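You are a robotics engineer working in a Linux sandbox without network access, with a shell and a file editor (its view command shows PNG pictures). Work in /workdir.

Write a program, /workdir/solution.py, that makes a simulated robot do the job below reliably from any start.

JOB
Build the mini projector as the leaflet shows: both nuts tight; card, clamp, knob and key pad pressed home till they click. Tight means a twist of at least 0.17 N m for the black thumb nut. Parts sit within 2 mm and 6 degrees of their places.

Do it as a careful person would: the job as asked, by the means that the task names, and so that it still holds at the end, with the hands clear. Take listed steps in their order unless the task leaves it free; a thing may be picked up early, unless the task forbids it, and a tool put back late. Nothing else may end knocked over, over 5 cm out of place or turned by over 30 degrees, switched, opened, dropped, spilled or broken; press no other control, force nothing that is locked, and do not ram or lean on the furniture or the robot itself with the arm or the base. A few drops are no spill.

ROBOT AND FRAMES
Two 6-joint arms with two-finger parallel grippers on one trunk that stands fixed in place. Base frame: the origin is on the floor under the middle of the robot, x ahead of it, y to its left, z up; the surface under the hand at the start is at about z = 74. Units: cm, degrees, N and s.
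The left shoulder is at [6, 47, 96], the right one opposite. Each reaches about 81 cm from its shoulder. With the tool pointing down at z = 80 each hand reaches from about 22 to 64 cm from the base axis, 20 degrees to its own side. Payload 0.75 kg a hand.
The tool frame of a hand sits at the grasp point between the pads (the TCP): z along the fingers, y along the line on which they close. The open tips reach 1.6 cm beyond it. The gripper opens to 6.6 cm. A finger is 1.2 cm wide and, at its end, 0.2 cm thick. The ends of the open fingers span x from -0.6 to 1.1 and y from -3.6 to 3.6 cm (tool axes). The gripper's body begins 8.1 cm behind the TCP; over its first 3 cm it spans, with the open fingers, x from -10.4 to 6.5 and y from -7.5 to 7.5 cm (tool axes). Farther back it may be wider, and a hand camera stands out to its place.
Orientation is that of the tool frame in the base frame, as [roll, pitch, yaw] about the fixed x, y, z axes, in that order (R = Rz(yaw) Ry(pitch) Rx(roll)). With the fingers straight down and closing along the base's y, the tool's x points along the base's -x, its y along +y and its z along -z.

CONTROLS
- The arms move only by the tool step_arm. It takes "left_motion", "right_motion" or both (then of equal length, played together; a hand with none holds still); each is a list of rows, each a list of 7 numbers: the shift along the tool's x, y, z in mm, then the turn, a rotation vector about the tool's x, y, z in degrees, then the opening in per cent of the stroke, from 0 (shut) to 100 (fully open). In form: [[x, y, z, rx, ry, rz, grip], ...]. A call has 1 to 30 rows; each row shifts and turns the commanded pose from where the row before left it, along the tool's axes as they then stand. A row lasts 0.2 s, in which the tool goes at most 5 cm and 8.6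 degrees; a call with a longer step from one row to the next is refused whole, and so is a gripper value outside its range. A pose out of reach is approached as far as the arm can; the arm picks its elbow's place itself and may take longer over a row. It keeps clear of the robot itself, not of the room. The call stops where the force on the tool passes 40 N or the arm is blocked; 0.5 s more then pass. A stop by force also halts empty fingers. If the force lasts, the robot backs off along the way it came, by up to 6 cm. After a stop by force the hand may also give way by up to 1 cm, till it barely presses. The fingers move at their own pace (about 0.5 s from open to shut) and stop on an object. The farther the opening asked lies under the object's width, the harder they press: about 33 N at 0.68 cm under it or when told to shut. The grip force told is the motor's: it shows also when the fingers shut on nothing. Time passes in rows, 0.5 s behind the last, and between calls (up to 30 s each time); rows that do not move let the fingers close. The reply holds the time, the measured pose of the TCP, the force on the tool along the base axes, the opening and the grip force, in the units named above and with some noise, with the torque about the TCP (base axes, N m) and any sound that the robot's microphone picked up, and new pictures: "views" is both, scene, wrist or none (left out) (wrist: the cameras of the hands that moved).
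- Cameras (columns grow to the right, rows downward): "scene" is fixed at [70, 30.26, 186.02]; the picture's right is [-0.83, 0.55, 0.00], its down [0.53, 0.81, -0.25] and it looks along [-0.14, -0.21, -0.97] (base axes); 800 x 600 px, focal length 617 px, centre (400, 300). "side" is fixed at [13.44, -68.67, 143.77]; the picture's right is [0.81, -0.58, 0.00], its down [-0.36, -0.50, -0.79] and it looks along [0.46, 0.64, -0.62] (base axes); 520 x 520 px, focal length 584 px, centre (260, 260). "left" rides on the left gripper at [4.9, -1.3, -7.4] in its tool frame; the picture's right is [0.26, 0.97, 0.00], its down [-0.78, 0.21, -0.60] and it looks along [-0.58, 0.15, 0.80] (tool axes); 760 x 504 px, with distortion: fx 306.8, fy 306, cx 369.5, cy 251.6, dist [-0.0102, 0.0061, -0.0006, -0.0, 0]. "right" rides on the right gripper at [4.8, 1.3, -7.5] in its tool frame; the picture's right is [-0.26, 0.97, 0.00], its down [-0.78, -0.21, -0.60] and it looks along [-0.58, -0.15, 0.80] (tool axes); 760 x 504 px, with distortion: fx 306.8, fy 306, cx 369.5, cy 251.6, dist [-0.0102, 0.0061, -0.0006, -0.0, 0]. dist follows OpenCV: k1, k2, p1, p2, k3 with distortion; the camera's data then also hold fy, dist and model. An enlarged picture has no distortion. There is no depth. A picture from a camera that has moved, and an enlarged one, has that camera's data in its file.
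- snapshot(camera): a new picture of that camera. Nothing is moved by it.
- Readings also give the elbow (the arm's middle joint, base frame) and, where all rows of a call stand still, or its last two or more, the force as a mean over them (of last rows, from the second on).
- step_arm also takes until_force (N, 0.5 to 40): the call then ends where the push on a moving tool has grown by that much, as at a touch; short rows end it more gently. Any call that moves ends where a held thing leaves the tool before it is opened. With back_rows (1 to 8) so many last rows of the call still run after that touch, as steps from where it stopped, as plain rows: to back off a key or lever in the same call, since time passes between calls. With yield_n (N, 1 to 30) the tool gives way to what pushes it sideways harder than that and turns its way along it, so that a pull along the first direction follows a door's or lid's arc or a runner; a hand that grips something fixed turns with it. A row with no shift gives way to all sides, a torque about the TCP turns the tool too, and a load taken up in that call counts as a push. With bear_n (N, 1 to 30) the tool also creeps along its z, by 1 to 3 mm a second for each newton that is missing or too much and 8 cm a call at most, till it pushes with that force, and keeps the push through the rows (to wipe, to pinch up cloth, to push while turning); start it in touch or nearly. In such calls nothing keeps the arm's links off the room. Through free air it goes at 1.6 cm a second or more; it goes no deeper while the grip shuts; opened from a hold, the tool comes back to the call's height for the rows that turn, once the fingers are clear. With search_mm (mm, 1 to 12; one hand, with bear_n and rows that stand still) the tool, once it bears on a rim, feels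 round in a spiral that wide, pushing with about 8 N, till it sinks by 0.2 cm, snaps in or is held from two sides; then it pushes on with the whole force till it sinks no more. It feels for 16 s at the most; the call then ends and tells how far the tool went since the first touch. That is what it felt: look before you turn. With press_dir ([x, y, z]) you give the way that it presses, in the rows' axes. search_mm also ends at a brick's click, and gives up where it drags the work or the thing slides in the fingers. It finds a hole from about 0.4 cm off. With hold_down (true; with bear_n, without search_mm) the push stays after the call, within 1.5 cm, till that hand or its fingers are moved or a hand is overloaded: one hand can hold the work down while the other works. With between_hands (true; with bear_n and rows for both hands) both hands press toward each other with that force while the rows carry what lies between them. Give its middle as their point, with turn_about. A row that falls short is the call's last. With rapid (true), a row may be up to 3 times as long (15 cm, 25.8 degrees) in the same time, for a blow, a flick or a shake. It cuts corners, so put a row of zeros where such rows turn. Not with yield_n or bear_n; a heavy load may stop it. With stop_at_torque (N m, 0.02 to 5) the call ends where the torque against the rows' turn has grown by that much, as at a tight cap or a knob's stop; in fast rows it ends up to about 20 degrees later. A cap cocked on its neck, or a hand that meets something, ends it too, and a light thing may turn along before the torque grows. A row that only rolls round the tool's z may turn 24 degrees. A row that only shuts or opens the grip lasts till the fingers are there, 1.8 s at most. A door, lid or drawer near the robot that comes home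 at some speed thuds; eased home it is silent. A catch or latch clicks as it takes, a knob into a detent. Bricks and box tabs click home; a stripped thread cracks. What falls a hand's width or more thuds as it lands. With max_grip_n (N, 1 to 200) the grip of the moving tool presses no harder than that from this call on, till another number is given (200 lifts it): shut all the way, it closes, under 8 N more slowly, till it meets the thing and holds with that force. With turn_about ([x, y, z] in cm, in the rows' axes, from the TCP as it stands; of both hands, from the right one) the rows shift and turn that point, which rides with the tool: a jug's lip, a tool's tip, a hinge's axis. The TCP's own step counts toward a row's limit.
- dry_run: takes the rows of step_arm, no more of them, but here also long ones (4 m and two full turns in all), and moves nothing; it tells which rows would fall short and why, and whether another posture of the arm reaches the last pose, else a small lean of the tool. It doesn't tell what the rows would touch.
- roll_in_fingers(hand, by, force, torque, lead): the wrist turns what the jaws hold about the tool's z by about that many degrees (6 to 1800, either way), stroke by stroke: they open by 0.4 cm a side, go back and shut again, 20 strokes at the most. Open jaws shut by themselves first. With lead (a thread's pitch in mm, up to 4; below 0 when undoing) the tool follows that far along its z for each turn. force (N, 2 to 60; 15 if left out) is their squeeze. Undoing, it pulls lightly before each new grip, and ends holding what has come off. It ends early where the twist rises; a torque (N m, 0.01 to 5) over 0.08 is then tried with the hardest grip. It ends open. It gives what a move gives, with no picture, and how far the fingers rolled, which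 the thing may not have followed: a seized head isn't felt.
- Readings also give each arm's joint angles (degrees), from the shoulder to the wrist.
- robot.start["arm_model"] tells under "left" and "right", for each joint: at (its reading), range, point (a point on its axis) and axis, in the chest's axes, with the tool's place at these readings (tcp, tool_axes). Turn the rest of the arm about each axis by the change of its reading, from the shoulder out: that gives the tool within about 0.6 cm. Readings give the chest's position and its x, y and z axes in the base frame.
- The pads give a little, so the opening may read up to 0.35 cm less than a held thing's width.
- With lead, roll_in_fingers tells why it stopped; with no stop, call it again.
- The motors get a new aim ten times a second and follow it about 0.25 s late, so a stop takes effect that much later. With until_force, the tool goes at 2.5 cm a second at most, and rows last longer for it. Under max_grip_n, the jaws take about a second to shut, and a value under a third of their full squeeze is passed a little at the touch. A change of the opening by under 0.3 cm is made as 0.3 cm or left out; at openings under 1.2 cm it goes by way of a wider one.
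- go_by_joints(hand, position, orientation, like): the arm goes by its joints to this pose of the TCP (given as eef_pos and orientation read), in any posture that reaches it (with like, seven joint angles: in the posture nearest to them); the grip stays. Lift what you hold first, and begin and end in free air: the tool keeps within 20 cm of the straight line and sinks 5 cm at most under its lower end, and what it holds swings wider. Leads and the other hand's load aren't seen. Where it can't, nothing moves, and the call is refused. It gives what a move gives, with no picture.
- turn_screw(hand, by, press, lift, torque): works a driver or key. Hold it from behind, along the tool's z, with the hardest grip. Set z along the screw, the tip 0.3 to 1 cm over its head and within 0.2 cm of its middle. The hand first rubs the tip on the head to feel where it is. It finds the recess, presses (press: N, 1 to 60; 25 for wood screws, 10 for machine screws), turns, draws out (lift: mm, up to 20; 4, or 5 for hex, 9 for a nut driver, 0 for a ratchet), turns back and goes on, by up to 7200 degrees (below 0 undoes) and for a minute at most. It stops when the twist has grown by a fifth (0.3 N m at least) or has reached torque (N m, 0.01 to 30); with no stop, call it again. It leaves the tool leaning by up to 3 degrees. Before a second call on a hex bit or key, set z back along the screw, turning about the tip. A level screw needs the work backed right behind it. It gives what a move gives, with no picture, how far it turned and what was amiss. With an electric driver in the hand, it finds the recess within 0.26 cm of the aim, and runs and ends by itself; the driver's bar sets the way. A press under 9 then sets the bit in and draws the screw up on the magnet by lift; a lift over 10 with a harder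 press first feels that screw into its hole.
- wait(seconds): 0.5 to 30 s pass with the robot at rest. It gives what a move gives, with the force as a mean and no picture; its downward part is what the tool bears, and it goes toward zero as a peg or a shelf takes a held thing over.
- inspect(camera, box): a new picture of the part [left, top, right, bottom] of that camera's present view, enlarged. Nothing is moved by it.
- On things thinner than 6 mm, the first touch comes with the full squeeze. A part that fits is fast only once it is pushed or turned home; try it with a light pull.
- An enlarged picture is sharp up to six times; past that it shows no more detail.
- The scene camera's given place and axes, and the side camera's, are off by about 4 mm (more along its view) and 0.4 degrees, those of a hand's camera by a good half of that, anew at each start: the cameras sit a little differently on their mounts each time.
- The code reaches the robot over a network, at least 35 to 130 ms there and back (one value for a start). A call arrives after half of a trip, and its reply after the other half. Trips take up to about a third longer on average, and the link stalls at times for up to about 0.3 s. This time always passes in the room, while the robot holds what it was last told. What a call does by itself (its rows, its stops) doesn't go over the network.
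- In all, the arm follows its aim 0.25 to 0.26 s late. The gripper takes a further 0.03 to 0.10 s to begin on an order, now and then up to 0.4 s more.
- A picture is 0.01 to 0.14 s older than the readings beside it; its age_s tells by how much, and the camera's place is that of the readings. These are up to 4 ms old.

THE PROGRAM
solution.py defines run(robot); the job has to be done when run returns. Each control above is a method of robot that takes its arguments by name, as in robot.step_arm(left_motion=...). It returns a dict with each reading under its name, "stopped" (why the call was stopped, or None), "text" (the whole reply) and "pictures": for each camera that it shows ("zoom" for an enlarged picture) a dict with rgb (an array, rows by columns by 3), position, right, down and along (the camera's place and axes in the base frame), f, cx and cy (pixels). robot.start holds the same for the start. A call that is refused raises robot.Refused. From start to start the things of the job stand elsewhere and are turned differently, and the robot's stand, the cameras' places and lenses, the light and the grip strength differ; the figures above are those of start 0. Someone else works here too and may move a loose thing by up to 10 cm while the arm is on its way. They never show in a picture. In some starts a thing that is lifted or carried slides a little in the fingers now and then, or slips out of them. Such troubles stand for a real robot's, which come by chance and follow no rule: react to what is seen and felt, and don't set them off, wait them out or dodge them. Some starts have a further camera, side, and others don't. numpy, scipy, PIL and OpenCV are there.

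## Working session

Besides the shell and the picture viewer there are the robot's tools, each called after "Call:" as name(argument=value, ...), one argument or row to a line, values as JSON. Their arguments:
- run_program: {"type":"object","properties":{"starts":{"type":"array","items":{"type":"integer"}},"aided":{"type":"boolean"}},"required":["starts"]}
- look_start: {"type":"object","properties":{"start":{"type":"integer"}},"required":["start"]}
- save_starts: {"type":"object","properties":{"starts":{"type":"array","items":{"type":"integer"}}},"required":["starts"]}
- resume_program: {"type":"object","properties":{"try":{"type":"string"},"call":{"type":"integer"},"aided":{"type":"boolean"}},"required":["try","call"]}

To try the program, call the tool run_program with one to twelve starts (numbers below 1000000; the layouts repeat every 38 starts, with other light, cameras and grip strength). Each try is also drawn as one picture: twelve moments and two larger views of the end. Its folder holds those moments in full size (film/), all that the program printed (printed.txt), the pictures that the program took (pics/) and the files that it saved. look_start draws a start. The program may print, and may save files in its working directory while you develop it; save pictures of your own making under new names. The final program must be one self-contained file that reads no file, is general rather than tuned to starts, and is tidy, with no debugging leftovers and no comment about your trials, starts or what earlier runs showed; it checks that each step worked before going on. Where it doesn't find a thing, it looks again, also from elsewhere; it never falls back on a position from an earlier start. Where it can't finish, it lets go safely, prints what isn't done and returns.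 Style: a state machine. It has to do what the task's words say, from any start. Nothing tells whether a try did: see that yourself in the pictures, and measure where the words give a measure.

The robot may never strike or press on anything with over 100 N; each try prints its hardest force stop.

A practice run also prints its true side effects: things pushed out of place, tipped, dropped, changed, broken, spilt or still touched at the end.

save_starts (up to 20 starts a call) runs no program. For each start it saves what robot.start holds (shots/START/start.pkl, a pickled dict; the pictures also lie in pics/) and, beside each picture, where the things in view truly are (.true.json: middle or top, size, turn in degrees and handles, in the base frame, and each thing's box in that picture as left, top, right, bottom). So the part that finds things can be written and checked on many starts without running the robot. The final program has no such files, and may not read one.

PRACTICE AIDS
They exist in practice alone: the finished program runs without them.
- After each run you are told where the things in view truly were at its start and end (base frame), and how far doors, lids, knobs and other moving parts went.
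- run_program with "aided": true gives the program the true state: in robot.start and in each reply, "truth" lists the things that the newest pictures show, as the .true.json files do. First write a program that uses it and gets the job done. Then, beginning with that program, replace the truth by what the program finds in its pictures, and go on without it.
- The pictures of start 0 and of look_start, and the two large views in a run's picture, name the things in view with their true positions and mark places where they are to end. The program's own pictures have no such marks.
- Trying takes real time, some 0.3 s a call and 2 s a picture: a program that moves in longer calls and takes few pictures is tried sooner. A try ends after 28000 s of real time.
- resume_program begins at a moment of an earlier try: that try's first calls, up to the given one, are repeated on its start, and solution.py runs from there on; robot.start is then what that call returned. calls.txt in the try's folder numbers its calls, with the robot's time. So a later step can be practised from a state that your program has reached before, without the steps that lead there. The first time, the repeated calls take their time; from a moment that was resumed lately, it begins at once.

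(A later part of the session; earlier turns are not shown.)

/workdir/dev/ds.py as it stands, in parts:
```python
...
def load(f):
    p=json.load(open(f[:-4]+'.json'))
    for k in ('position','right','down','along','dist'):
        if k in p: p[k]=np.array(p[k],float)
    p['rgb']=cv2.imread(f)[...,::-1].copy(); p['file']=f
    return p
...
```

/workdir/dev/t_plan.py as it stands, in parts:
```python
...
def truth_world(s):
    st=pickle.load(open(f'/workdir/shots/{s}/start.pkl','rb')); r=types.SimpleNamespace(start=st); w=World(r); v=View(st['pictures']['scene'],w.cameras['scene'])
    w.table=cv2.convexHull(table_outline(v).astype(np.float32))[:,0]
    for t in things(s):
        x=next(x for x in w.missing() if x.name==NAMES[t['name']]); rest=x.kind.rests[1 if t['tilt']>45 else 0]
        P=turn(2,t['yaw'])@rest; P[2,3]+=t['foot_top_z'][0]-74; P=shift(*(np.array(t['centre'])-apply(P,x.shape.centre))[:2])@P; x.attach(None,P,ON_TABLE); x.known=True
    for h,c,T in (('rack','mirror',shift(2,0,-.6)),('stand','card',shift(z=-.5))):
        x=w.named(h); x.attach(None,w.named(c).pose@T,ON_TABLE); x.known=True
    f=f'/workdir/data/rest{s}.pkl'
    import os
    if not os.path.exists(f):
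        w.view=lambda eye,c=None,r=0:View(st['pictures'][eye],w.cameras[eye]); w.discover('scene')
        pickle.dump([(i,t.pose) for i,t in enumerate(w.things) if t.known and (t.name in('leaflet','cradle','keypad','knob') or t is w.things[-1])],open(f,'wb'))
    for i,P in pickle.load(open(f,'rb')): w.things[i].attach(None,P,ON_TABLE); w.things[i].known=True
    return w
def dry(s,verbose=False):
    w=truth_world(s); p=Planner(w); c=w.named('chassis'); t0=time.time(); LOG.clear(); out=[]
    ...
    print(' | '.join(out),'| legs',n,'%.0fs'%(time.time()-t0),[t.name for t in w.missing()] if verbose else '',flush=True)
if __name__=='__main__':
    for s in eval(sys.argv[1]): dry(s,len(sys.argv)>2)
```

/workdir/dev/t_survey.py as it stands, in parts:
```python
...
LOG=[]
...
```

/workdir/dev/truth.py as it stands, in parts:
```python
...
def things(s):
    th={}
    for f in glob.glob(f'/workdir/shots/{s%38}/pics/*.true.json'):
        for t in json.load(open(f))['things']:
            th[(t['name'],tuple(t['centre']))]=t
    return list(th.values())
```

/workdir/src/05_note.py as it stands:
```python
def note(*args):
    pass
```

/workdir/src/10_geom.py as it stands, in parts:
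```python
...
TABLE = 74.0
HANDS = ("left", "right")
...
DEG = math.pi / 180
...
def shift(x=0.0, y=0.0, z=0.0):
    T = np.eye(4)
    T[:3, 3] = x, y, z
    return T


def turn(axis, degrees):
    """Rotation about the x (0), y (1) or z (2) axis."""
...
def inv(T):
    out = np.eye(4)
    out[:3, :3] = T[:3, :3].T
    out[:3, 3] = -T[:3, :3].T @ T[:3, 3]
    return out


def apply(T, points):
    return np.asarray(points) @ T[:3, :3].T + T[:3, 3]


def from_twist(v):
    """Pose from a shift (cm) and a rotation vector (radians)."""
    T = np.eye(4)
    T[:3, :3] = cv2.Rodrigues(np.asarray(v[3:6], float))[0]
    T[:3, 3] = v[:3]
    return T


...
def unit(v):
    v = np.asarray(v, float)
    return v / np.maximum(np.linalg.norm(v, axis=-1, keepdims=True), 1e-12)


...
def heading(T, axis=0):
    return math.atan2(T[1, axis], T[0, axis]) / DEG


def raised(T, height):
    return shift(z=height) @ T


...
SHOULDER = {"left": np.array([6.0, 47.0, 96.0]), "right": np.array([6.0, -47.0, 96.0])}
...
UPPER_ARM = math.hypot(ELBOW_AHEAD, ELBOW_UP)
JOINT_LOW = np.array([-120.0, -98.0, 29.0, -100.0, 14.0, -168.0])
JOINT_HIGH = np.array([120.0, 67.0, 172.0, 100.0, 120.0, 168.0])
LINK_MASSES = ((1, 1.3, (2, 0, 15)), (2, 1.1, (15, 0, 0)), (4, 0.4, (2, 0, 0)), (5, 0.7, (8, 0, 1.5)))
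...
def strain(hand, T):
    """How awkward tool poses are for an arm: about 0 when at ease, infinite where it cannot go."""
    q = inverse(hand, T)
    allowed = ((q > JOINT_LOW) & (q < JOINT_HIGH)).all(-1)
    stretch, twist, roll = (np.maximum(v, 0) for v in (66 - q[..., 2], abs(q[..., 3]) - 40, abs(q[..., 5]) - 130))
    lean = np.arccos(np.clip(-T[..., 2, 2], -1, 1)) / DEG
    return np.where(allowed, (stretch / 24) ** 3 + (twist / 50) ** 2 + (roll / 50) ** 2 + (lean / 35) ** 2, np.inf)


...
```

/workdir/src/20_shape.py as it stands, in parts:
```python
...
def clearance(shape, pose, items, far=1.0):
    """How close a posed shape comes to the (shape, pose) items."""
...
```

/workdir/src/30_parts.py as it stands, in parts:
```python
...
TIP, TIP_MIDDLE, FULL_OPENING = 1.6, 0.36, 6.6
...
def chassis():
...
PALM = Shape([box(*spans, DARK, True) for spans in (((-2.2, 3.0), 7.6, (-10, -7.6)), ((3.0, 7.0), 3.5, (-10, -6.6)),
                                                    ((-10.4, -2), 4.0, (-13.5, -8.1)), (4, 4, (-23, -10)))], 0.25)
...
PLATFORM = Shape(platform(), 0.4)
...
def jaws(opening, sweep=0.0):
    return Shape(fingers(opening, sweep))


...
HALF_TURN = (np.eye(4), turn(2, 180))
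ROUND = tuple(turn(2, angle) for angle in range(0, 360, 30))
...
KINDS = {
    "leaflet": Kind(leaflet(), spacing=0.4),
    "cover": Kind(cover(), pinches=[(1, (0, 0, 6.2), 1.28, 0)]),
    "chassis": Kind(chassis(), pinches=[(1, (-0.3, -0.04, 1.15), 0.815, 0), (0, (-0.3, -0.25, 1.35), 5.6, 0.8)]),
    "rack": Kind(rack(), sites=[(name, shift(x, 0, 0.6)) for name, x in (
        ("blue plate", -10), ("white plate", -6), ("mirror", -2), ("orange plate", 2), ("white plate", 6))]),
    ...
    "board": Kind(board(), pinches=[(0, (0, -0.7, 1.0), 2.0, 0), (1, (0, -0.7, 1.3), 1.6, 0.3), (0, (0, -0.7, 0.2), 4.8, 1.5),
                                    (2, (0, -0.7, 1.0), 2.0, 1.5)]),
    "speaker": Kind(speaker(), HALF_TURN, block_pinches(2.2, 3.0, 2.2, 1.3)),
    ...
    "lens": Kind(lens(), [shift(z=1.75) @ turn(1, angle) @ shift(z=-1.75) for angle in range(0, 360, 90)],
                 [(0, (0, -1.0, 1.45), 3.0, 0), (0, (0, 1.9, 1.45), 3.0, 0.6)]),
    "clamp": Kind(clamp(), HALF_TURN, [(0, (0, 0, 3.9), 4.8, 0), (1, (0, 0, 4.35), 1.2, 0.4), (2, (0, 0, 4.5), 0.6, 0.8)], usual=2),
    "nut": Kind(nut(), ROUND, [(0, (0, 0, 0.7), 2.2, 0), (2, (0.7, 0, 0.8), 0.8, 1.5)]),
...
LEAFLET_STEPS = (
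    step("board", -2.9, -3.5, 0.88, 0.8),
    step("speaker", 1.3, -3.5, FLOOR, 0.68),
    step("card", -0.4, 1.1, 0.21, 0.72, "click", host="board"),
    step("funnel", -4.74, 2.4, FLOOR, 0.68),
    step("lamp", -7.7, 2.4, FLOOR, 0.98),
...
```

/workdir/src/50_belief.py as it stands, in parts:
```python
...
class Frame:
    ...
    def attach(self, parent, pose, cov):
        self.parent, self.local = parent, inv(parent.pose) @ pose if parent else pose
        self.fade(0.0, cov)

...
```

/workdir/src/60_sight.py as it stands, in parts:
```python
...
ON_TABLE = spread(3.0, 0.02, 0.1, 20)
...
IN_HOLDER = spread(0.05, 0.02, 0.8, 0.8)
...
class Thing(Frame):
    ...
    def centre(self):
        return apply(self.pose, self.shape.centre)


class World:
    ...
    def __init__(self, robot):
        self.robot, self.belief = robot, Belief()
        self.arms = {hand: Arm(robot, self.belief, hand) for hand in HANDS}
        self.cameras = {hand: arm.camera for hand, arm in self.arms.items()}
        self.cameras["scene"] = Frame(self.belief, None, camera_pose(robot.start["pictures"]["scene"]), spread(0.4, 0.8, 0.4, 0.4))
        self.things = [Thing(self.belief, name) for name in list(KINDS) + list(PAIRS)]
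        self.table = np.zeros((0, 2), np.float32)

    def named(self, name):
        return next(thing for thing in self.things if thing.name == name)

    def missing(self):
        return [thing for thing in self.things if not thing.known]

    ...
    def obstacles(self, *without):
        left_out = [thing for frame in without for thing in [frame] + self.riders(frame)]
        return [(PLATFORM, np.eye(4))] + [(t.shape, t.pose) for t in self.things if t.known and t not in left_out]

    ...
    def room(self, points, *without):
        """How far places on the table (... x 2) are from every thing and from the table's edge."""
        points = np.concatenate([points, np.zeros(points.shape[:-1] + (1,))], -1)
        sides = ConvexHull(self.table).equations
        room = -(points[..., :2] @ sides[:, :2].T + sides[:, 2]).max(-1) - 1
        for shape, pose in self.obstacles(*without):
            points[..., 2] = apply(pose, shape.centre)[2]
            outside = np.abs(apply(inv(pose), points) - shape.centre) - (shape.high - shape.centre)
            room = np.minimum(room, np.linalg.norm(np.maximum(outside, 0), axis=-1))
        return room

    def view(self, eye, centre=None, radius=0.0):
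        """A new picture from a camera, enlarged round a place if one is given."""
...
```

View /tmp/a.png

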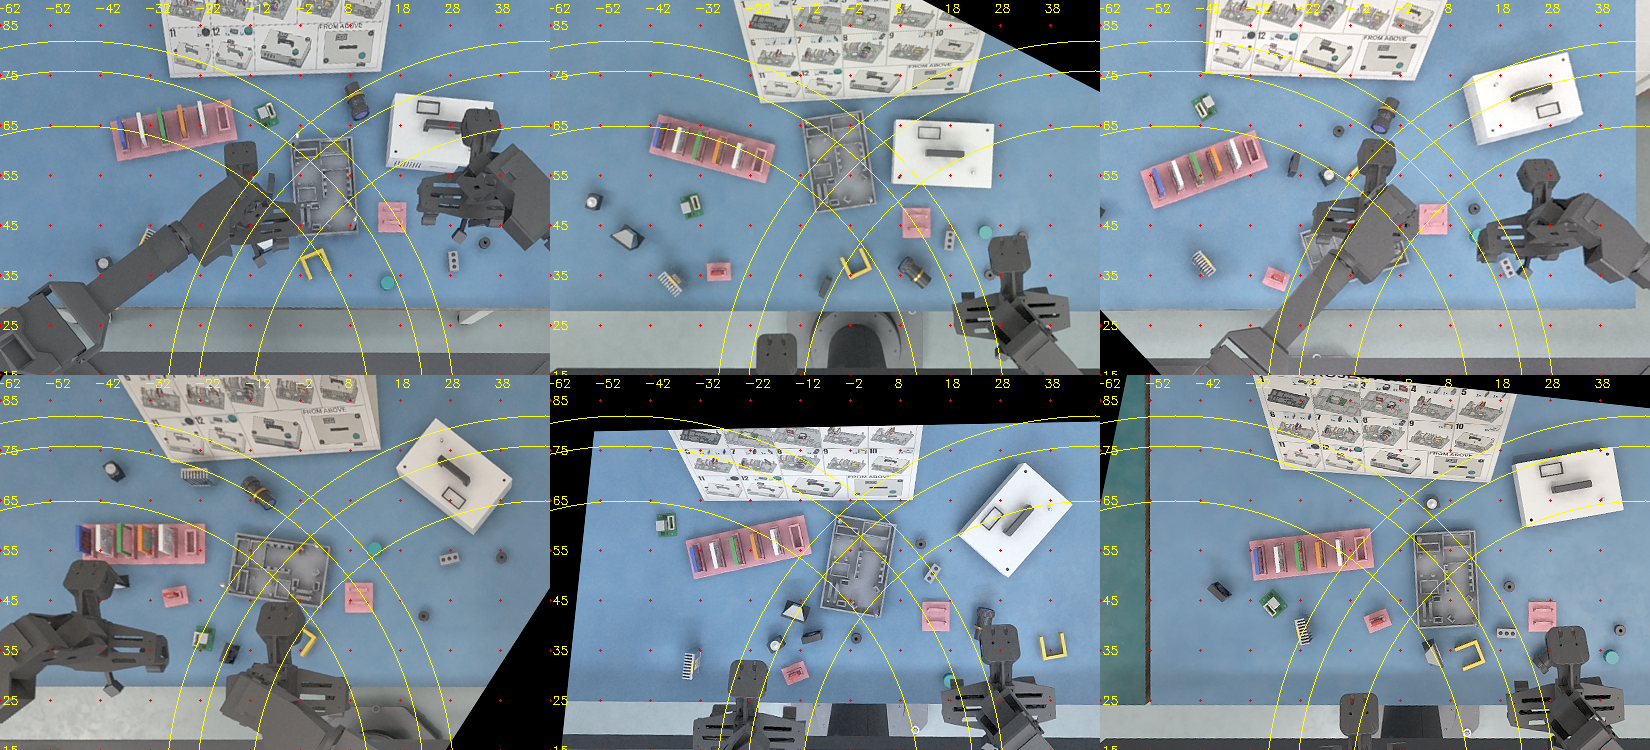

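```bash
cd /workdir; cat > src/70_plan.py <<'E'


# ---------------------------------------------------------------- choosing grips, hands and places

TRAVEL_HEIGHT = TABLE + 9.0
LEANS = (0, 12, 25, 37, 45, 52, 65, 78)
PINCH = np.array([TIP_MIDDLE, 0.0, TIP - 0.15])
HAND_CORNERS = np.array([(x, s * y, z) for s in (1, -1) for x, y, z in (
    (-0.143, 0, TIP), (0.855, 0, TIP), (-2.8, 4, -5), (2.9, 4, -4.6), (-2.2, 7.6, -7.6), (3, 7.6, -7.6), (7, 3.5, -6.6), (-10.4, 4, -8.1))])
GRIP = np.dtype([("pose", float, (4, 4)), ("axis", float, 3), ("width", float), ("span", float), ("cost", float)])
REGRASP = 2.0

Leg = collections.namedtuple("Leg", "hand grip spare goal final")


@functools.lru_cache(maxsize=None)
def grips_of(name, askew=False):
    """Tool poses in a kind's own frame. Askew grips meet its faces at an angle and only serve to fetch it."""
    kind, grips = KINDS[name], []
    closing, half = (turn(2, 90), np.eye(4), turn(0, 90)), (kind.shape.high - kind.shape.low) / 2
    point = PINCH * (0, 1, 1) if name == "nut" else PINCH
    spins = ROUND[:6] if kind.twins is ROUND else kind.twins[:2] if name == "lens" else [np.eye(4)]
    slants = list(itertools.product((0, 2), (-45, -30, -15, 15, 30, 45))) if askew else [(0, 0)]
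    for (axis, middle, width, cost), spin, (about, slant) in itertools.product(kind.pinches, spins, slants):
        face = np.abs(closing[axis][:3, 2 - about]) @ half
        span = width / math.cos(slant * DEG) + 1.2 * abs(math.tan(slant * DEG))
        if span < FULL_OPENING - 0.6 and width / 2 * abs(math.tan(slant * DEG)) < face:
            base = spin @ shift(*middle) @ closing[axis]
            grips += [(base @ turn(about, slant) @ turn(1, quarter + lean) @ flip @ shift(*-point), base[:3, 1], width, span,
                       cost + abs(slant) / 15) for quarter, lean, flip in itertools.product(range(0, 360, 90), LEANS, HALF_TURN)]
    return np.array(grips, GRIP).view(np.recarray)


def lift_for(shape, poses):
    """How far a thing has to be lifted to pass over all others."""
    return np.maximum(5.0, TRAVEL_HEIGHT - (poses[..., 2, :3] @ shape.vertices.T).min(-1) - poses[..., 2, 3])


def grip_costs(shape, poses, grips):
    """What it costs each hand to hold a thing at these poses with each grip, and to lift it from there."""
    upward = np.einsum("nk,gkj->ngj", poses[:, 2, :3], grips.pose[:, :3, 1:3])
    n, g = np.nonzero((np.abs(upward[..., 0]) < 0.55) & (upward[..., 1] < -0.55))
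    low = poses[n] @ grips.pose[g]
    x, z = (low[:, k, :3] @ HAND_CORNERS.T + low[:, k, 3:] for k in (0, 2))
    floor = np.where(x < PLATFORM.high[0] + 0.4, PLATFORM.high[2] + 0.4, TABLE + np.where(HAND_CORNERS[:, 1] == 0, 0.1, 0.6))
    clear = (z - (HAND_CORNERS[:, 1] == 0) * np.abs(low[:, 2, 1:2]) * (grips.span[g, None] / 2 + 0.6) > floor).all(1)
    n, g, low = n[clear], g[clear], low[clear]
    high = low.copy()
    high[:, 2, 3] += lift_for(shape, poses)[n]
    costs = np.full((2, len(poses), len(grips)), np.inf, np.float32)
    for h, hand in enumerate(HANDS):
        costs[h, n, g] = np.maximum(strain(hand, low), strain(hand, high)) + grips.cost[g] + 3 * np.abs(low[:, 2, 1])
    return costs


def seat_costs(step, poses, grips):
    """Grip costs at a seat: a nut is held straight, and what is pressed home nearly so."""
    upright = -poses[:, 2, :3] @ grips.pose[:, :3, 2].T
    penalty = {"screw": np.where(upright > 0.995, 0, np.inf), "click": 6 * (1 - upright)}.get(step.finish, 2 * (1 - upright))
    return grip_costs(KINDS[step.name].shape, poses, grips) + penalty.astype(np.float32)


def squared(local, grip, share=1.0):
    """A thing's pose in the tool frame once the fingers have centred it and turned it by this share toward their faces."""
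    middle, axis = apply(local @ grip.pose, PINCH), local[:3, :3] @ grip.axis
    swing = np.cross(axis, (0, np.sign(axis[1]), 0))
    swing = unit(swing) * math.asin(min(1.0, np.linalg.norm(swing))) * share
    return shift(*middle * (1, 0, 1)) @ from_twist(np.r_[0, 0, 0, swing]) @ shift(*-middle) @ local


class Planner:
    """Finds how to bring a thing to its goal, setting it down to take it anew where one grip will not do."""

    def __init__(self, world):
        self.world, self.shunned = world, []

    def stations(self, thing, rests, without=(), pitch=4.0, yaws=12):
        """Free poses on the table, and the room round each."""
        spots = np.array([shift(x, y) for x in np.arange(24, 60, pitch) for y in np.arange(-36, 46, pitch)])
        spots = spots[self.world.room(spots[:, :2, 3], thing, *without) > (6 if thing.kind.large else 3)]
        turns = np.array([turn(2, 360 * k / yaws) @ rest for rest in rests for k in range(yaws)])
        poses = (spots[:, None] @ turns).reshape(-1, 4, 4)
        counts = (9, 6, 1) if thing.kind.large else (2, 2, 2)
        grid = np.array(list(itertools.product(*map(np.linspace, thing.shape.low, thing.shape.high, counts))))
        room = self.world.room(np.einsum("nij,kj->nki", poses[:, :2, :3], grid) + poses[:, None, :2, 3], thing, *without).min(1)
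        return poses[room > 1.3], room[room > 1.3]

    def tightness(self, thing, pose, grip, spare):
        """The least gap between the hand and anything else on its way straight down to this grip."""
        shape, tool = jaws(round(grip.span + 0.1, 2), spare), pose @ grip.pose
        near = [(s, T) for s, T in self.world.obstacles(thing) if np.linalg.norm(apply(T, s.centre) - tool[:3, 3]) < s.radius + 22]
        least = 0.6
        if grip.span > grip.width and thing.kind.large:
            least = clearance(thing.shape, raised(tool @ squared(inv(grip.pose), grip), 0.5), near, least)
        for height in (0, 0.8, 1.6, 3, 5, 8):
            if least < 0 or clearance(shape, raised(tool, height), [(thing.shape, pose)], 0.1) < -0.02:
                return -1.0
            least = min(clearance(shape, raised(tool, height), near, least), clearance(PALM, raised(tool, height), near, least + 0.4) - 0.4)
        return least

    def check(self, thing, pose, grip, taking):
        """The cost of the tight room for a grip at a pose, and how much wider than the thing the fingers may open."""
        options = []
        for spare, cost in ((min(1.6, FULL_OPENING - grip.span), 0), (0.7, 0.5)) if taking else ((0.4, 0),):
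            least = self.tightness(thing, pose, grip, round(spare, 1))
            options.append((np.inf if least < 0.02 else cost + 2 * max(0, 1 - least / (0.5 if taking else 0.25)), spare))
            if options[-1][0] < 0.5:
                break
        return min(options)

    def search(self, thing, grips, goals, goal_costs, stations=np.zeros((0, 4, 4)), tolls=()):
        """The cheapest chain of at most three carries; grips are tested for room only once they are chosen."""
        nodes, ends, checked = np.concatenate([thing.pose[None], goals, stations]), 1 + len(goals), {}
        costs = np.concatenate([grip_costs(thing.shape, nodes[:1], grips), goal_costs, grip_costs(thing.shape, stations, grips)], 1)
        for shunned, hand, pose in self.shunned:
            costs[HANDS.index(hand)] += (shunned is thing) * (np.abs(grips.pose - pose)[:, :3, :3].max((1, 2)) < 0.25)
        usable = np.isfinite(costs).any((0, 1))
        costs, grips, tolls = costs[..., usable], grips[usable], np.r_[np.full(ends, np.inf), tolls].astype(np.float32)

        def test(n, g):
            checked[n, g] = self.check(thing, nodes[n], grips[g], not 0 < n < ends)
            costs[:, n, g] += checked[n, g][0]

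        while len(grips) and len(checked) < 300:
            value = np.r_[np.inf, np.zeros(len(goals)), np.full(len(stations), np.inf)].astype(np.float32)
            onward, route, node = [costs + value[:, None]], [], 0
            for _ in range(2 if len(stations) else 0):
                value = np.minimum(value, (costs + onward[-1].min(1)[:, None]).min((0, 2)) + tolls)
                onward.append(costs + value[:, None])
            while onward and not 0 < node < ends:
                table = onward.pop()
                rest = table.min(1)
                while True:
                    totals = costs[:, node] + rest
                    h, g = np.unravel_index(totals.argmin(), totals.shape)
                    if node or (0, g) in checked or np.isinf(totals[h, g]):
                        break
                    test(0, g)
                route.append((h, g, node, table[h, :, g].argmin(), totals[h, g]))
                node = route[-1][3]
            if np.isinf(route[0][4]):
                break
            fresh = {(n, g) for _, g, a, b, _ in route for n in (a, b)} - set(checked)
            if not fresh:
                return route[0][4], [Leg(HANDS[h], grips[g], checked[a, g][1], nodes[b], b < ends) for h, g, a, b, _ in route]
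            for n, g in fresh:
                test(n, g)
        return np.inf, []

    def fetch(self, thing, goals, worth, final):
        """One carry with an askew grip to the best of these poses on the table."""
        grips = grips_of(thing.name, True)
        start = grip_costs(thing.shape, thing.pose[None], grips).min((0, 1))
        grips = grips[np.argsort(start)[:min(150, np.isfinite(start).sum())]]
        cost, legs = self.search(thing, grips, goals, grip_costs(thing.shape, goals, grips) + worth[:, None].astype(np.float32))
        return cost + REGRASP, [leg._replace(final=final) for leg in legs]

    def set_down(self, thing, rests, pitch):
        stations, room = self.stations(thing, rests, pitch=pitch)
        wobbly = np.where(stations[:, 2, 2] > 0.9, 0.5 * (thing.shape.high[:2].min() < 0.7), 0.2)
        return stations, REGRASP + wobbly + np.maximum(0, 1 - room / 4)

    def lying(self, thing):
        """The rest in which a thing lies now."""
        return min(thing.kind.rests, key=lambda rest: min(np.linalg.norm(rest[2, :3] - (thing.pose @ T)[2, :3]) for T in thing.kind.twins))

    def to_seat(self, thing, step, host):
        """The cost and legs of a plan for a step, trying the more roundabout ways only if need be."""
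        grips, rests, lying = grips_of(thing.name), thing.kind.rests, self.lying(thing)
        goals = host.pose @ step.seat @ np.array(thing.kind.twins)
        goal_costs = seat_costs(step, goals, grips)
        plans = [self.search(thing, grips, goals, goal_costs)]
        if plans[0][0] > 1.5 * REGRASP:
            plans.append(self.search(thing, grips, goals, goal_costs, *self.set_down(thing, rests[:1] + [lying] * (lying is not rests[0]), 4.0)))
        if min(cost for cost, _ in plans) > 5 * REGRASP:
            stations, tolls = self.set_down(thing, [lying], 4.0)
            costs = grip_costs(thing.shape, stations, grips)
            onward = np.minimum((costs + goal_costs.min(1)[:, None]).min((0, 2)), costs.min((0, 2)) + 3 * REGRASP)
            plans.append(self.fetch(thing, stations, tolls + onward, False))
        if min(cost for cost, _ in plans) > 1e3:
            plans.append(self.search(thing, grips, goals, goal_costs, *self.set_down(thing, rests, 6.0)))
        return min(plans, key=lambda plan: plan[0])

    def to_table(self, thing, goals, worth):
        """A plan that ends at the best of these poses on the table."""
        grips = grips_of(thing.name)
        plan = self.search(thing, grips, goals, grip_costs(thing.shape, goals, grips) + worth[:, None].astype(np.float32))
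        if plan[0] > worth.min(initial=0) + 3 * REGRASP:
            plan = min(plan, self.fetch(thing, goals, worth, True), key=lambda plan: plan[0])
        return plan

    def aside(self, thing):
        """A plan that takes a part off the place kept for the chassis, to where it is easily taken again."""
        stations, tolls = self.set_down(thing, [self.lying(thing)], 4.0)
        costs = grip_costs(thing.shape, stations, grips_of(thing.name))
        return self.to_table(thing, stations, tolls + costs.min((0, 2)) + np.linalg.norm(stations[:, :2, 3] - thing.centre[:2], axis=1) / 50)

    def bench_costs(self, poses):
        """How awkward the leaflet's steps would be with the chassis at each of these poses."""
        seats, total = {"chassis": np.eye(4)}, np.maximum(0, 34 - poses[:, 0, 3]) / 6
        for step in LEAFLET_STEPS:
            seats[step.name] = seats[step.host] @ step.seat
            thing, grips = self.world.named(step.name), grips_of(step.name)
            fetch = np.minimum(grip_costs(thing.shape, thing.pose[None], grips).min((1, 2)), 9) if thing.known else np.zeros(2)
            grips = grips[(grips.cost < 0.2) & (grips.pose[:, 2, 2] < -0.7)][:28]
            at_seat = seat_costs(step, poses @ seats[step.name], grips).min(2)
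            total = total + np.minimum((at_seat + np.minimum(fetch - fetch.min(), REGRASP)[:, None]).min(0), 30)
        return total

    def in_the_way(self, poses):
        """The loose small parts, and for each chassis pose whether they lie on its place."""
        loose = [t for t in self.world.things if t.known and t.kind.pinches and not t.kind.large and not t.parent]
        hits = np.zeros((len(loose), len(poses)), bool)
        for k, thing in enumerate(loose):
            points = apply(thing.pose, thing.shape.vertices)
            points = points[ConvexHull(points[:, :2]).vertices]
            local = np.einsum("nki,nij->nkj", points - poses[:, None, :3, 3], poses[:, :3, :2])
            hits[k] = (np.abs(local) < KINDS["chassis"].shape.high[:2] + 1.3).all(2).any(1)
        return loose, hits

    def bench(self, chassis):
        """Where the empty chassis should stand for the hands to reach all its seats; None if it stands well."""
        poses, room = self.stations(chassis, chassis.kind.rests, self.in_the_way(chassis.pose[None])[0], 2.0, 24)
        grips = grips_of("chassis")
        grips = grips[grips.pose[:, 2, 2] < -0.7]
        start = np.minimum(grip_costs(chassis.shape, chassis.pose[None], grips), 9)
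        worth = REGRASP * self.in_the_way(poses)[1].sum(0) + 2 * np.maximum(0, 1 - room / 3)
        worth += (grip_costs(chassis.shape, poses, grips) + start).min((0, 2))
        rough = worth + np.linalg.norm(poses[:, :2, 3] - (36, 6), axis=1) / 2
        best = np.argsort(rough)[:600]
        worth = worth[best] + self.bench_costs(poses[best])
        now = self.bench_costs(chassis.pose[None])[0]
        note("bench", now, worth.min(initial=np.inf))
        return poses[best[worth.argmin()]] if worth.min(initial=np.inf) + REGRASP < now else None
E
python - <<'E'
p='/workdir/src/60_sight.py'; s=open(p).read()
s=s.replace("        self.table = np.zeros((0, 2), np.float32)\n","        self.table, self.reserved = np.zeros((0, 2), np.float32), []\n")
s=s.replace("        for shape, pose in self.obstacles(*without):\n            points[..., 2]","        for shape, pose in self.obstacles(*without) + self.reserved:\n            points[..., 2]")
open(p,'w').write(s)
p='/workdir/src/30_parts.py'; s=open(p).read()
s=s.replace("(2, (0, 0, 4.5), 0.6, 0.8)], usual=2)","(2, (0, 0, 4.5), 0.6, 0.8),\n                                       (0, (2.1, 0, 2.6), 0.6, 1.5), (0, (-2.1, 0, 2.6), 0.6, 1.5)], usual=2)")
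open(p,'w').write(s)
p='/workdir/dev/t_plan.py'; s=open(p).read()
a=s.index("def dry"); b=s.index("if __name__")
s=s[:a]+'''def fmt(legs): return '+'.join('%s%.0f%s'%(l.hand[0],math.acos(min(1,-(l.goal@l.grip.pose)[2,2]))/DEG,'~' if l.grip.span>l.grip.width else '') for l in legs)
def dry(s,verbose=False):
    w=truth_world(s); p=Planner(w); c=w.named('chassis'); t0=time.time(); LOG.clear(); out=[]; n=0
    B=p.bench(c); b=[a for a in LOG if a[0]=='bench'][0]
    out.append('%d bench %.0f>%.0f %.1fs'%(s,b[1],LB[-1],time.time()-t0))
    if B is not None:
        w.reserved=[(c.shape,B)]; loose,hits=p.in_the_way(B[None])
        for x,h in zip(loose,hits):
            if h[0]:
                cost,legs=p.aside(x); out.append('aside %s %.1f'%(x.name,cost)); n+=1
                if legs: x.local=legs[-1].goal
        w.reserved=[]; cost,legs=p.to_table(c,B[None],np.zeros(1)); out.append('move %.1f %s (%.0f,%.0f,%.0f)'%(cost,fmt(legs),*B[:2,3],heading(B))); c.local=B; n+=1
    for st in LEAFLET_STEPS:
        host=w.named(st.host); x=next((x for x in w.things if x.name==st.name and not x.seated and x.known),None)
        if x is None: continue
        for k in range(3):
            cost,legs=p.to_seat(x,st,host); n+=len(legs)
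            if verbose or cost>9: out.append('%s %.1f %s'%(st.name,cost,fmt(legs)))
            if not legs or legs[-1].final: break
            x.attach(None,legs[-1].goal,ON_TABLE)
        x.attach(host,host.pose@st.seat,IN_HOLDER); x.seated=True
    print(' | '.join(out),'| legs',n,'%.0fs'%(time.time()-t0),[t.name for t in w.missing()] if verbose else '',flush=True)
LB=[]
def _n(*a):
    LOG.append(a[:2]+a[3:])
    if a[0]=='bench': LB.append(a[2])
lib.note=_n
'''+s[b:]
s=s.replace("for i,P in pickle.load(open(f,'rb')): w.things[i].attach(None,P,ON_TABLE); w.things[i].known=True","for i,P in pickle.load(open(f,'rb')):\n        if w.things[i].name=='leaflet' or (w.things[i].name!='nut' and P[0,3]<55): w.things[i].attach(None,P,ON_TABLE); w.things[i].known=True\n    if not w.things[-1].known: w.things[-1].attach(None,shift(40,-42,74),ON_TABLE); w.things[-1].known=True")
open(p,'w').write(s)
E
cd dev; export OMP_NUM_THREADS=1 OPENBLAS_NUM_THREADS=1; (python t_plan.py "range(0,19)" > /tmp/p1 2>&1 &  python t_plan.py "range(19,38)" > /tmp/p2 2>&1; wait); cat /tmp/p1 /tmp/p2
```

```text
0 bench 38>4 1.2s | move 0.0 l0 (32,8,-90) | legs 21 3s 
1 bench 4>3 0.8s | lens 9.2 l29~ | clamp inf  | nut inf  | legs 20 5s 
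2 bench 36>5 0.7s | move 0.2 l0 (44,12,180) | cover 9.3 r25+l45+l0 | legs 23 2s 
3 bench 5>2 1.0s | move 0.0 l0 (36,4,-120) | clamp 12.1 l12+l45+l0 | nut 9.0 r25~ | legs 21 6s 
4 bench 88>5 0.8s | move 1.5 l25 (34,4,-165) | nut 12.0 r0~ | nut 12.0 r0~ | nut 12.0 r0~ | legs 24 11s 
5 bench 41>7 0.9s | aside lens 2.2 | move 0.0 l0 (34,2,15) | clamp 9.2 r25+r45 | legs 23 4s 
6 bench 56>10 0.8s | move 2.5 l38 (46,14,30) | lens 15.9 l45~ | cover 10.4 r15~ | legs 25 3s 
7 bench 106>3 1.0s | move 0.3 l12 (38,2,-90) | board inf  | clamp inf  | nut 9.3 r37~ | nut 12.0 r0~ | nut 12.0 r0~ | nut 12.0 r0~ | legs 19 12s 
8 bench 44>8 0.9s | aside knob 2.3 | move 0.4 l12 (36,2,-105) | nut inf  | legs 22 8s 
9 bench 9>8 0.9s | cover 11.4 r37+l45 | legs 23 3s 
10 bench 9>6 0.6s | aside knob 2.5 | move 0.0 l0 (36,4,-165) | clamp inf  | nut 12.0 r0~ | nut 12.0 r0~ | nut 12.0 r0~ | legs 24 11s 
11 bench 45>9 1.0s | aside board 2.4 | aside lens 2.2 | move 0.1 l0 (36,6,180) | cover 10.3 r15~ | legs 26 3s 
12 bench 123>13 0.7s | aside fan 2.8 | move 2.4 l37 (36,-0,180) | nut 12.0 r0~ | nut 12.0 r0~ | nut 12.0 r0~ | legs 25 10s 
13 bench 96>12 0.7s | aside funnel 2.1 | aside clamp 3.1 | move 1.6 r25 (38,-0,-90) | board 11.1 l38~ | lens inf  | nut 12.0 r0~ | nut 12.0 r0~ | nut 12.0 r0~ | legs 24 9s 
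14 bench 19>5 1.0s | move 0.4 l12 (36,4,-120) | clamp 11.8 l12+l45+l0 | nut 9.1 r12~ | legs 23 6s 
15 bench 38>5 0.6s | aside nut 2.4 | move 0.3 l12 (34,2,-90) | nut inf  | nut 9.8 r25~ | legs 21 10s 
16 bench 49>7 0.8s | aside speaker 2.5 | aside clamp 2.8 | move 0.0 r0 (34,-2,-75) | legs 22 3s 
17 bench 55>12 1.1s | aside funnel 2.5 | aside clamp 2.9 | aside keypad 2.3 | move 0.3 r12 (34,-8,-90) | speaker 9.8 r45~ | cover 9.8 r19~ | legs 26 3s 
18 bench 55>11 0.8s | aside clamp 3.0 | move 1.4 l25 (42,6,30) | lens inf  | legs 22 3s 
19 bench 8>3 1.2s | move 0.0 l0 (36,4,-120) | clamp 10.9 l12+l52+l0 | nut 9.0 r25~ | legs 24 7s 
20 bench 34>2 0.8s | move 0.0 l0 (34,4,-165) | clamp 11.3 l25+l52+l0 | nut 12.0 r0~ | nut 12.0 r0~ | nut 12.0 r0~ | keypad inf  | legs 23 11s 
21 bench 42>2 0.8s | move 0.0 l0 (34,4,-120) | nut 12.0 r0~ | nut 12.0 r0~ | nut 12.0 r0~ | keypad inf  | knob inf  | legs 20 13s 
22 bench 7>3 0.9s | move 0.2 r0 (36,-2,-60) | legs 20 3s 
23 bench 65>3 0.7s | move 0.0 l0 (34,8,-105) | lens 10.2 r29~ | clamp inf  | legs 19 4s 
24 bench 349>16 0.8s | aside fan 2.8 | aside clamp 2.6 | move 9.7 l29~ (38,4,-90) | legs 24 4s 
25 bench 30>2 0.9s | aside keypad 3.9 | move 0.0 l0 (44,20,75) | lens inf  | clamp 12.5 l12+l52+l0 | cover 19.3 r30~ | cover 12.0 r0~ | cover 12.0 r0~ | legs 24 4s 
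26 bench 43>7 0.6s | move 0.3 l12 (40,8,-120) | lens 13.5 l37~ | legs 25 3s 
27 bench 74>5 0.8s | move 1.1 l25 (32,-0,-105) | legs 24 5s 
28 bench 8>5 1.0s | aside funnel 2.4 | move 0.3 l12 (34,4,60) | clamp 13.5 l25+l52+l0 | nut 12.0 r0~ | nut 12.0 r0~ | nut 12.0 r0~ | legs 25 10s 
29 bench 64>9 0.9s | aside board 2.7 | aside speaker 2.5 | aside knob 2.4 | move 1.0 r25 (34,-2,-75) | keypad inf  | legs 22 3s 
30 bench 14>7 0.8s | aside funnel 2.4 | move 0.5 r12 (34,-2,-75) | clamp 10.3 l25+r52+r0 | legs 24 2s 
31 bench 10>2 1.4s | move 0.0 l0 (34,4,-120) | nut 12.0 r0~ | nut 12.0 r0~ | nut 12.0 r0~ | legs 22 11s 
32 bench 34>3 0.9s | move 0.0 l0 (36,6,-165) | nut 12.0 r0~ | legs 25 8s 
33 bench 6>1 1.0s | move 0.0 l0 (34,4,-90) | nut 9.6 r25~ | legs 20 5s 
34 bench 25>8 0.8s | aside board 2.6 | aside clamp 2.5 | move 1.3 l25 (34,4,-90) | nut 9.6 r25~ | legs 23 5s 
35 bench 53>8 1.0s | aside clamp 2.5 | move 1.1 l25 (38,4,180) | legs 25 3s 
36 bench 32>5 0.8s | move 1.1 r25 (36,2,-75) | nut 12.0 r0~ | nut 12.0 r0~ | nut 12.0 r0~ | legs 21 10s 
37 bench 71>4 0.8s | aside nut 2.4 | move 0.0 l0 (34,4,-165) | clamp 10.7 r37+r52+r0 | nut 12.0 r0~ | nut 12.0 r0~ | nut 12.0 r0~ | legs 24 12s 
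```

```bash
cd /workdir; python - <<'E'
p='src/70_plan.py'; s=open(p).read()
s=s.replace('''            checked[n, g] = self.check(thing, nodes[n], grips[g], not 0 < n < ends)
            costs[:, n, g] += checked[n, g][0]

        while len(grips) and len(checked) < 300:
''','''            result = self.check(thing, nodes[n], grips[g], not 0 < n < ends)
            twins = np.flatnonzero((np.abs(centres - centres[n]).max(1) < 0.01) & (roles == roles[n]))
            apart = np.abs(nodes[twins, None] @ grips.pose - nodes[n] @ grips.pose[g]).max((2, 3))
            for k, j in zip(*np.nonzero((apart < 0.01) & (grips.span == grips.span[g]))):
                if (twins[k], j) not in checked:
                    checked[twins[k], j] = result
                    costs[:, twins[k], j] += result[0]

        for _ in range(120 if len(grips) else 0):
''')
s=s.replace('''
        def test(n, g):''','''        centres, roles = nodes[:, :3, :3] @ thing.shape.centre + nodes[:, :3, 3], np.digitize(np.arange(len(nodes)), (1, ends))

        def test(n, g):''')
s=s.replace("np.minimum(fetch - fetch.min(), REGRASP)[:, None]","np.minimum(fetch - fetch.min(), REGRASP * (4 if thing.kind.large else 1))[:, None]")
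s=s.replace("(-2.8, 4, -5), (2.9, 4, -4.6)","(-2.8, 3.3, -5), (2.9, 3.3, -4.6)")
s=s.replace("np.inf, np.zeros(len(goals))","np.inf, np.zeros(len(goals))")
s=s.replace("fetch = np.minimum(grip_costs(thing.shape, thing.pose[None], grips).min((1, 2)), 9) if thing.known else np.zeros(2)","fetch = np.array([np.linalg.norm(thing.centre[:2] - SHOULDER[hand][:2]) for hand in HANDS]) * thing.known\n            fetch = (np.maximum(fetch - 55, 0) / 8) ** 2")
open(p,'w').write(s)
p='src/10_geom.py'; s=open(p).read()
s=s.replace("JOINT_HIGH = np.array([120.0, 67.0,","JOINT_HIGH = np.array([120.0, 69.3,").replace("-98.0, 29.0,","-98.0, 25.0,")
s=s.replace("(lean / 35) ** 2, np.inf)","(lean / 35) ** 2\n                    + np.maximum(q[..., 1] - 65, 0) / 2, np.inf)")
open(p,'w').write(s)
p='src/30_parts.py'; s=open(p).read()
s=s.replace("(0, (0, 1.9, 1.45), 3.0, 0.6)]","(0, (0, 1.9, 1.45), 3.0, 0.6), (0, (0, 2.7, 1.5), 3.0, 1.5), (0, (0, -2.6, 1.5), 3.5, 1.2)]")
s=s.replace("(2, (0, -0.7, 1.0), 2.0, 1.5)]","(2, (0, -0.7, 1.0), 2.0, 1.5), (0, (-0.4, 1.2, 0.75), 2.77, 1.5)]")
s=s.replace("(0, (2.1, 0, 2.6), 0.6, 1.5), (0, (-2.1, 0, 2.6), 0.6, 1.5)]","(0, (0, 0, 1.0), 4.8, 2.0)] + [\n        (0, (x, 0, z), 0.6, 1.5) for x in (2.1, -2.1) for z in (0.8, 2.8)]")
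open(p,'w').write(s)
E
cd dev; export OMP_NUM_THREADS=1 OPENBLAS_NUM_THREADS=1; sed -i 's/cost>9:/cost>11:/; s/out.append(.aside %s %.1f.%(x.name,cost)); n+=1/n+=1; out+=["aside %s %.1f"%(x.name,cost)]*int(cost>6)/' t_plan.py; (python t_plan.py "range(0,19)" > /tmp/p1 2>&1 &  python t_plan.py "range(19,38)" > /tmp/p2 2>&1; wait); cat /tmp/p1 /tmp/p2 | awk -F'|' 'NF>3'
```

```text
1 bench 4>2 0.7s | clamp inf  | nut inf  | legs 20 5s 
3 bench 6>2 1.1s | move 0.0 l0 (36,4,-120) | clamp 11.3 l12+l45+l0 | legs 21 5s 
4 bench 66>5 1.0s | move 1.4 l25 (34,4,-135) | keypad inf  | legs 21 7s 
6 bench 59>11 0.8s | move 2.6 l25 (38,4,-90) | lens 14.8 l45~ | legs 27 4s 
10 bench 15>6 0.7s | move 0.0 l0 (36,4,-165) | clamp inf  | legs 24 5s 
13 bench 96>12 0.8s | move 1.6 r25 (38,-0,-90) | board 11.3 l38~ | lens 16.2 r45~ | legs 26 4s 
14 bench 18>5 0.9s | move 0.4 l12 (36,4,-120) | clamp 11.2 l0+l45+l0 | legs 22 4s 
18 bench 55>11 0.7s | move 1.4 l25 (42,6,30) | lens inf  | legs 21 4s 
20 bench 33>2 0.9s | move 0.0 l0 (34,4,-90) | keypad inf  | legs 23 5s 
21 bench 45>2 0.8s | move 0.0 l0 (34,4,-120) | keypad inf  | knob inf  | legs 20 5s 
23 bench 65>3 0.7s | move 0.0 l0 (32,6,-90) | clamp 20.2 r25~ | legs 24 4s 
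25 bench 33>5 0.9s | move 0.0 l0 (42,14,-120) | clamp 11.3 l12+l52+l0 | cover 17.4 r30~ | legs 25 4s 
26 bench 44>7 0.6s | move 0.3 l12 (40,8,-120) | lens 13.5 l37~ | legs 25 3s 
28 bench 8>5 0.9s | move 0.3 l12 (34,4,60) | clamp 13.2 l25+l52+l0 | legs 24 4s 
29 bench 61>8 1.1s | move 1.0 r25 (36,2,-90) | keypad inf  | legs 22 3s 
```

```bash
cd /workdir/dev; export OMP_NUM_THREADS=1 OPENBLAS_NUM_THREADS=1; cat > /tmp/t.py <<'E'
import sys; sys.path.insert(0,'/workdir/dev')
from t_plan import *
for s,name in ((1,'nut'),(1,'clamp'),(10,'clamp'),(4,'keypad'),(20,'keypad'),(21,'knob'),(21,'keypad'),(29,'keypad'),(18,'lens')):
    w=truth_world(s); p=Planner(w); x=w.named(name)
    for t in w.things:
        if t.name in ('lens','clamp') and t is not x and name!='clamp': t.known=False
    for ask in (False,True):
        G=grips_of(name,ask); C=grip_costs(x.shape,x.pose[None],G)[:,0].min(0); o=[g for g in np.argsort(C) if np.isfinite(C[g])][:60]
        T=[p.tightness(x,x.pose,G[g],.7) for g in o]
        print(s,name,x.centre.round(1),round(heading(x.pose)),ask,len(o),[(round(float(C[g]),1),round(t,2)) for g,t in zip(o,T) if t>0][:4])
E
python /tmp/t.py
```

```text
1 nut [20.1  8.7 74.6] -101 False 1 [(1.1, 0.27)]
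1 nut [20.1  8.7 74.6] -101 True 4 [(3.1, 0.27), (3.2, 0.08)]
1 clamp [21.  16.7 74.6] 89 False 16 [(0.5, 0.41), (1.4, 0.42), (2.0, 0.09), (2.0, 0.16)]
1 clamp [21.  16.7 74.6] 89 True 31 [(1.5, 0.26), (1.5, 0.34), (2.3, 0.23), (2.5, 0.31)]
10 clamp [19.7  6.1 74.6] 85 False 6 []
10 clamp [19.7  6.1 74.6] 85 True 9 []
4 keypad [ 21.3 -12.7  74.8] -1 False 2 [(1.8, 0.6)]
4 keypad [ 21.3 -12.7  74.8] -1 True 6 []
20 keypad [23.2 -6.7 74.8] 159 False 4 [(0.5, 0.6), (1.2, 0.6), (1.7, 0.6)]
20 keypad [23.2 -6.7 74.8] 159 True 20 [(2.9, 0.11), (3.5, 0.6), (4.3, 0.6), (4.9, 0.15)]
21 knob [21.   4.1 74.7] -3 False 4 [(1.2, 0.33)]
21 knob [21.   4.1 74.7] -3 True 16 [(2.2, 0.6), (2.2, 0.6), (2.7, 0.6), (2.7, 0.6)]
21 keypad [22.1 -3.3 74.8] 115 False 2 [(1.2, 0.37), (1.7, 0.6)]
21 keypad [22.1 -3.3 74.8] 115 True 10 [(1.5, 0.38), (2.2, 0.6), (2.2, 0.6), (2.7, 0.6)]
29 keypad [23.1 -2.6 74.8] 65 False 4 [(0.5, 0.6), (1.2, 0.6), (1.2, 0.6)]
29 keypad [23.1 -2.6 74.8] 65 True 16 [(1.5, 0.6), (1.5, 0.23), (2.2, 0.05), (2.2, 0.23)]
18 lens [66.4  8.5 75.8] 135 False 0 []
18 lens [66.4  8.5 75.8] 135 True 0 []
```

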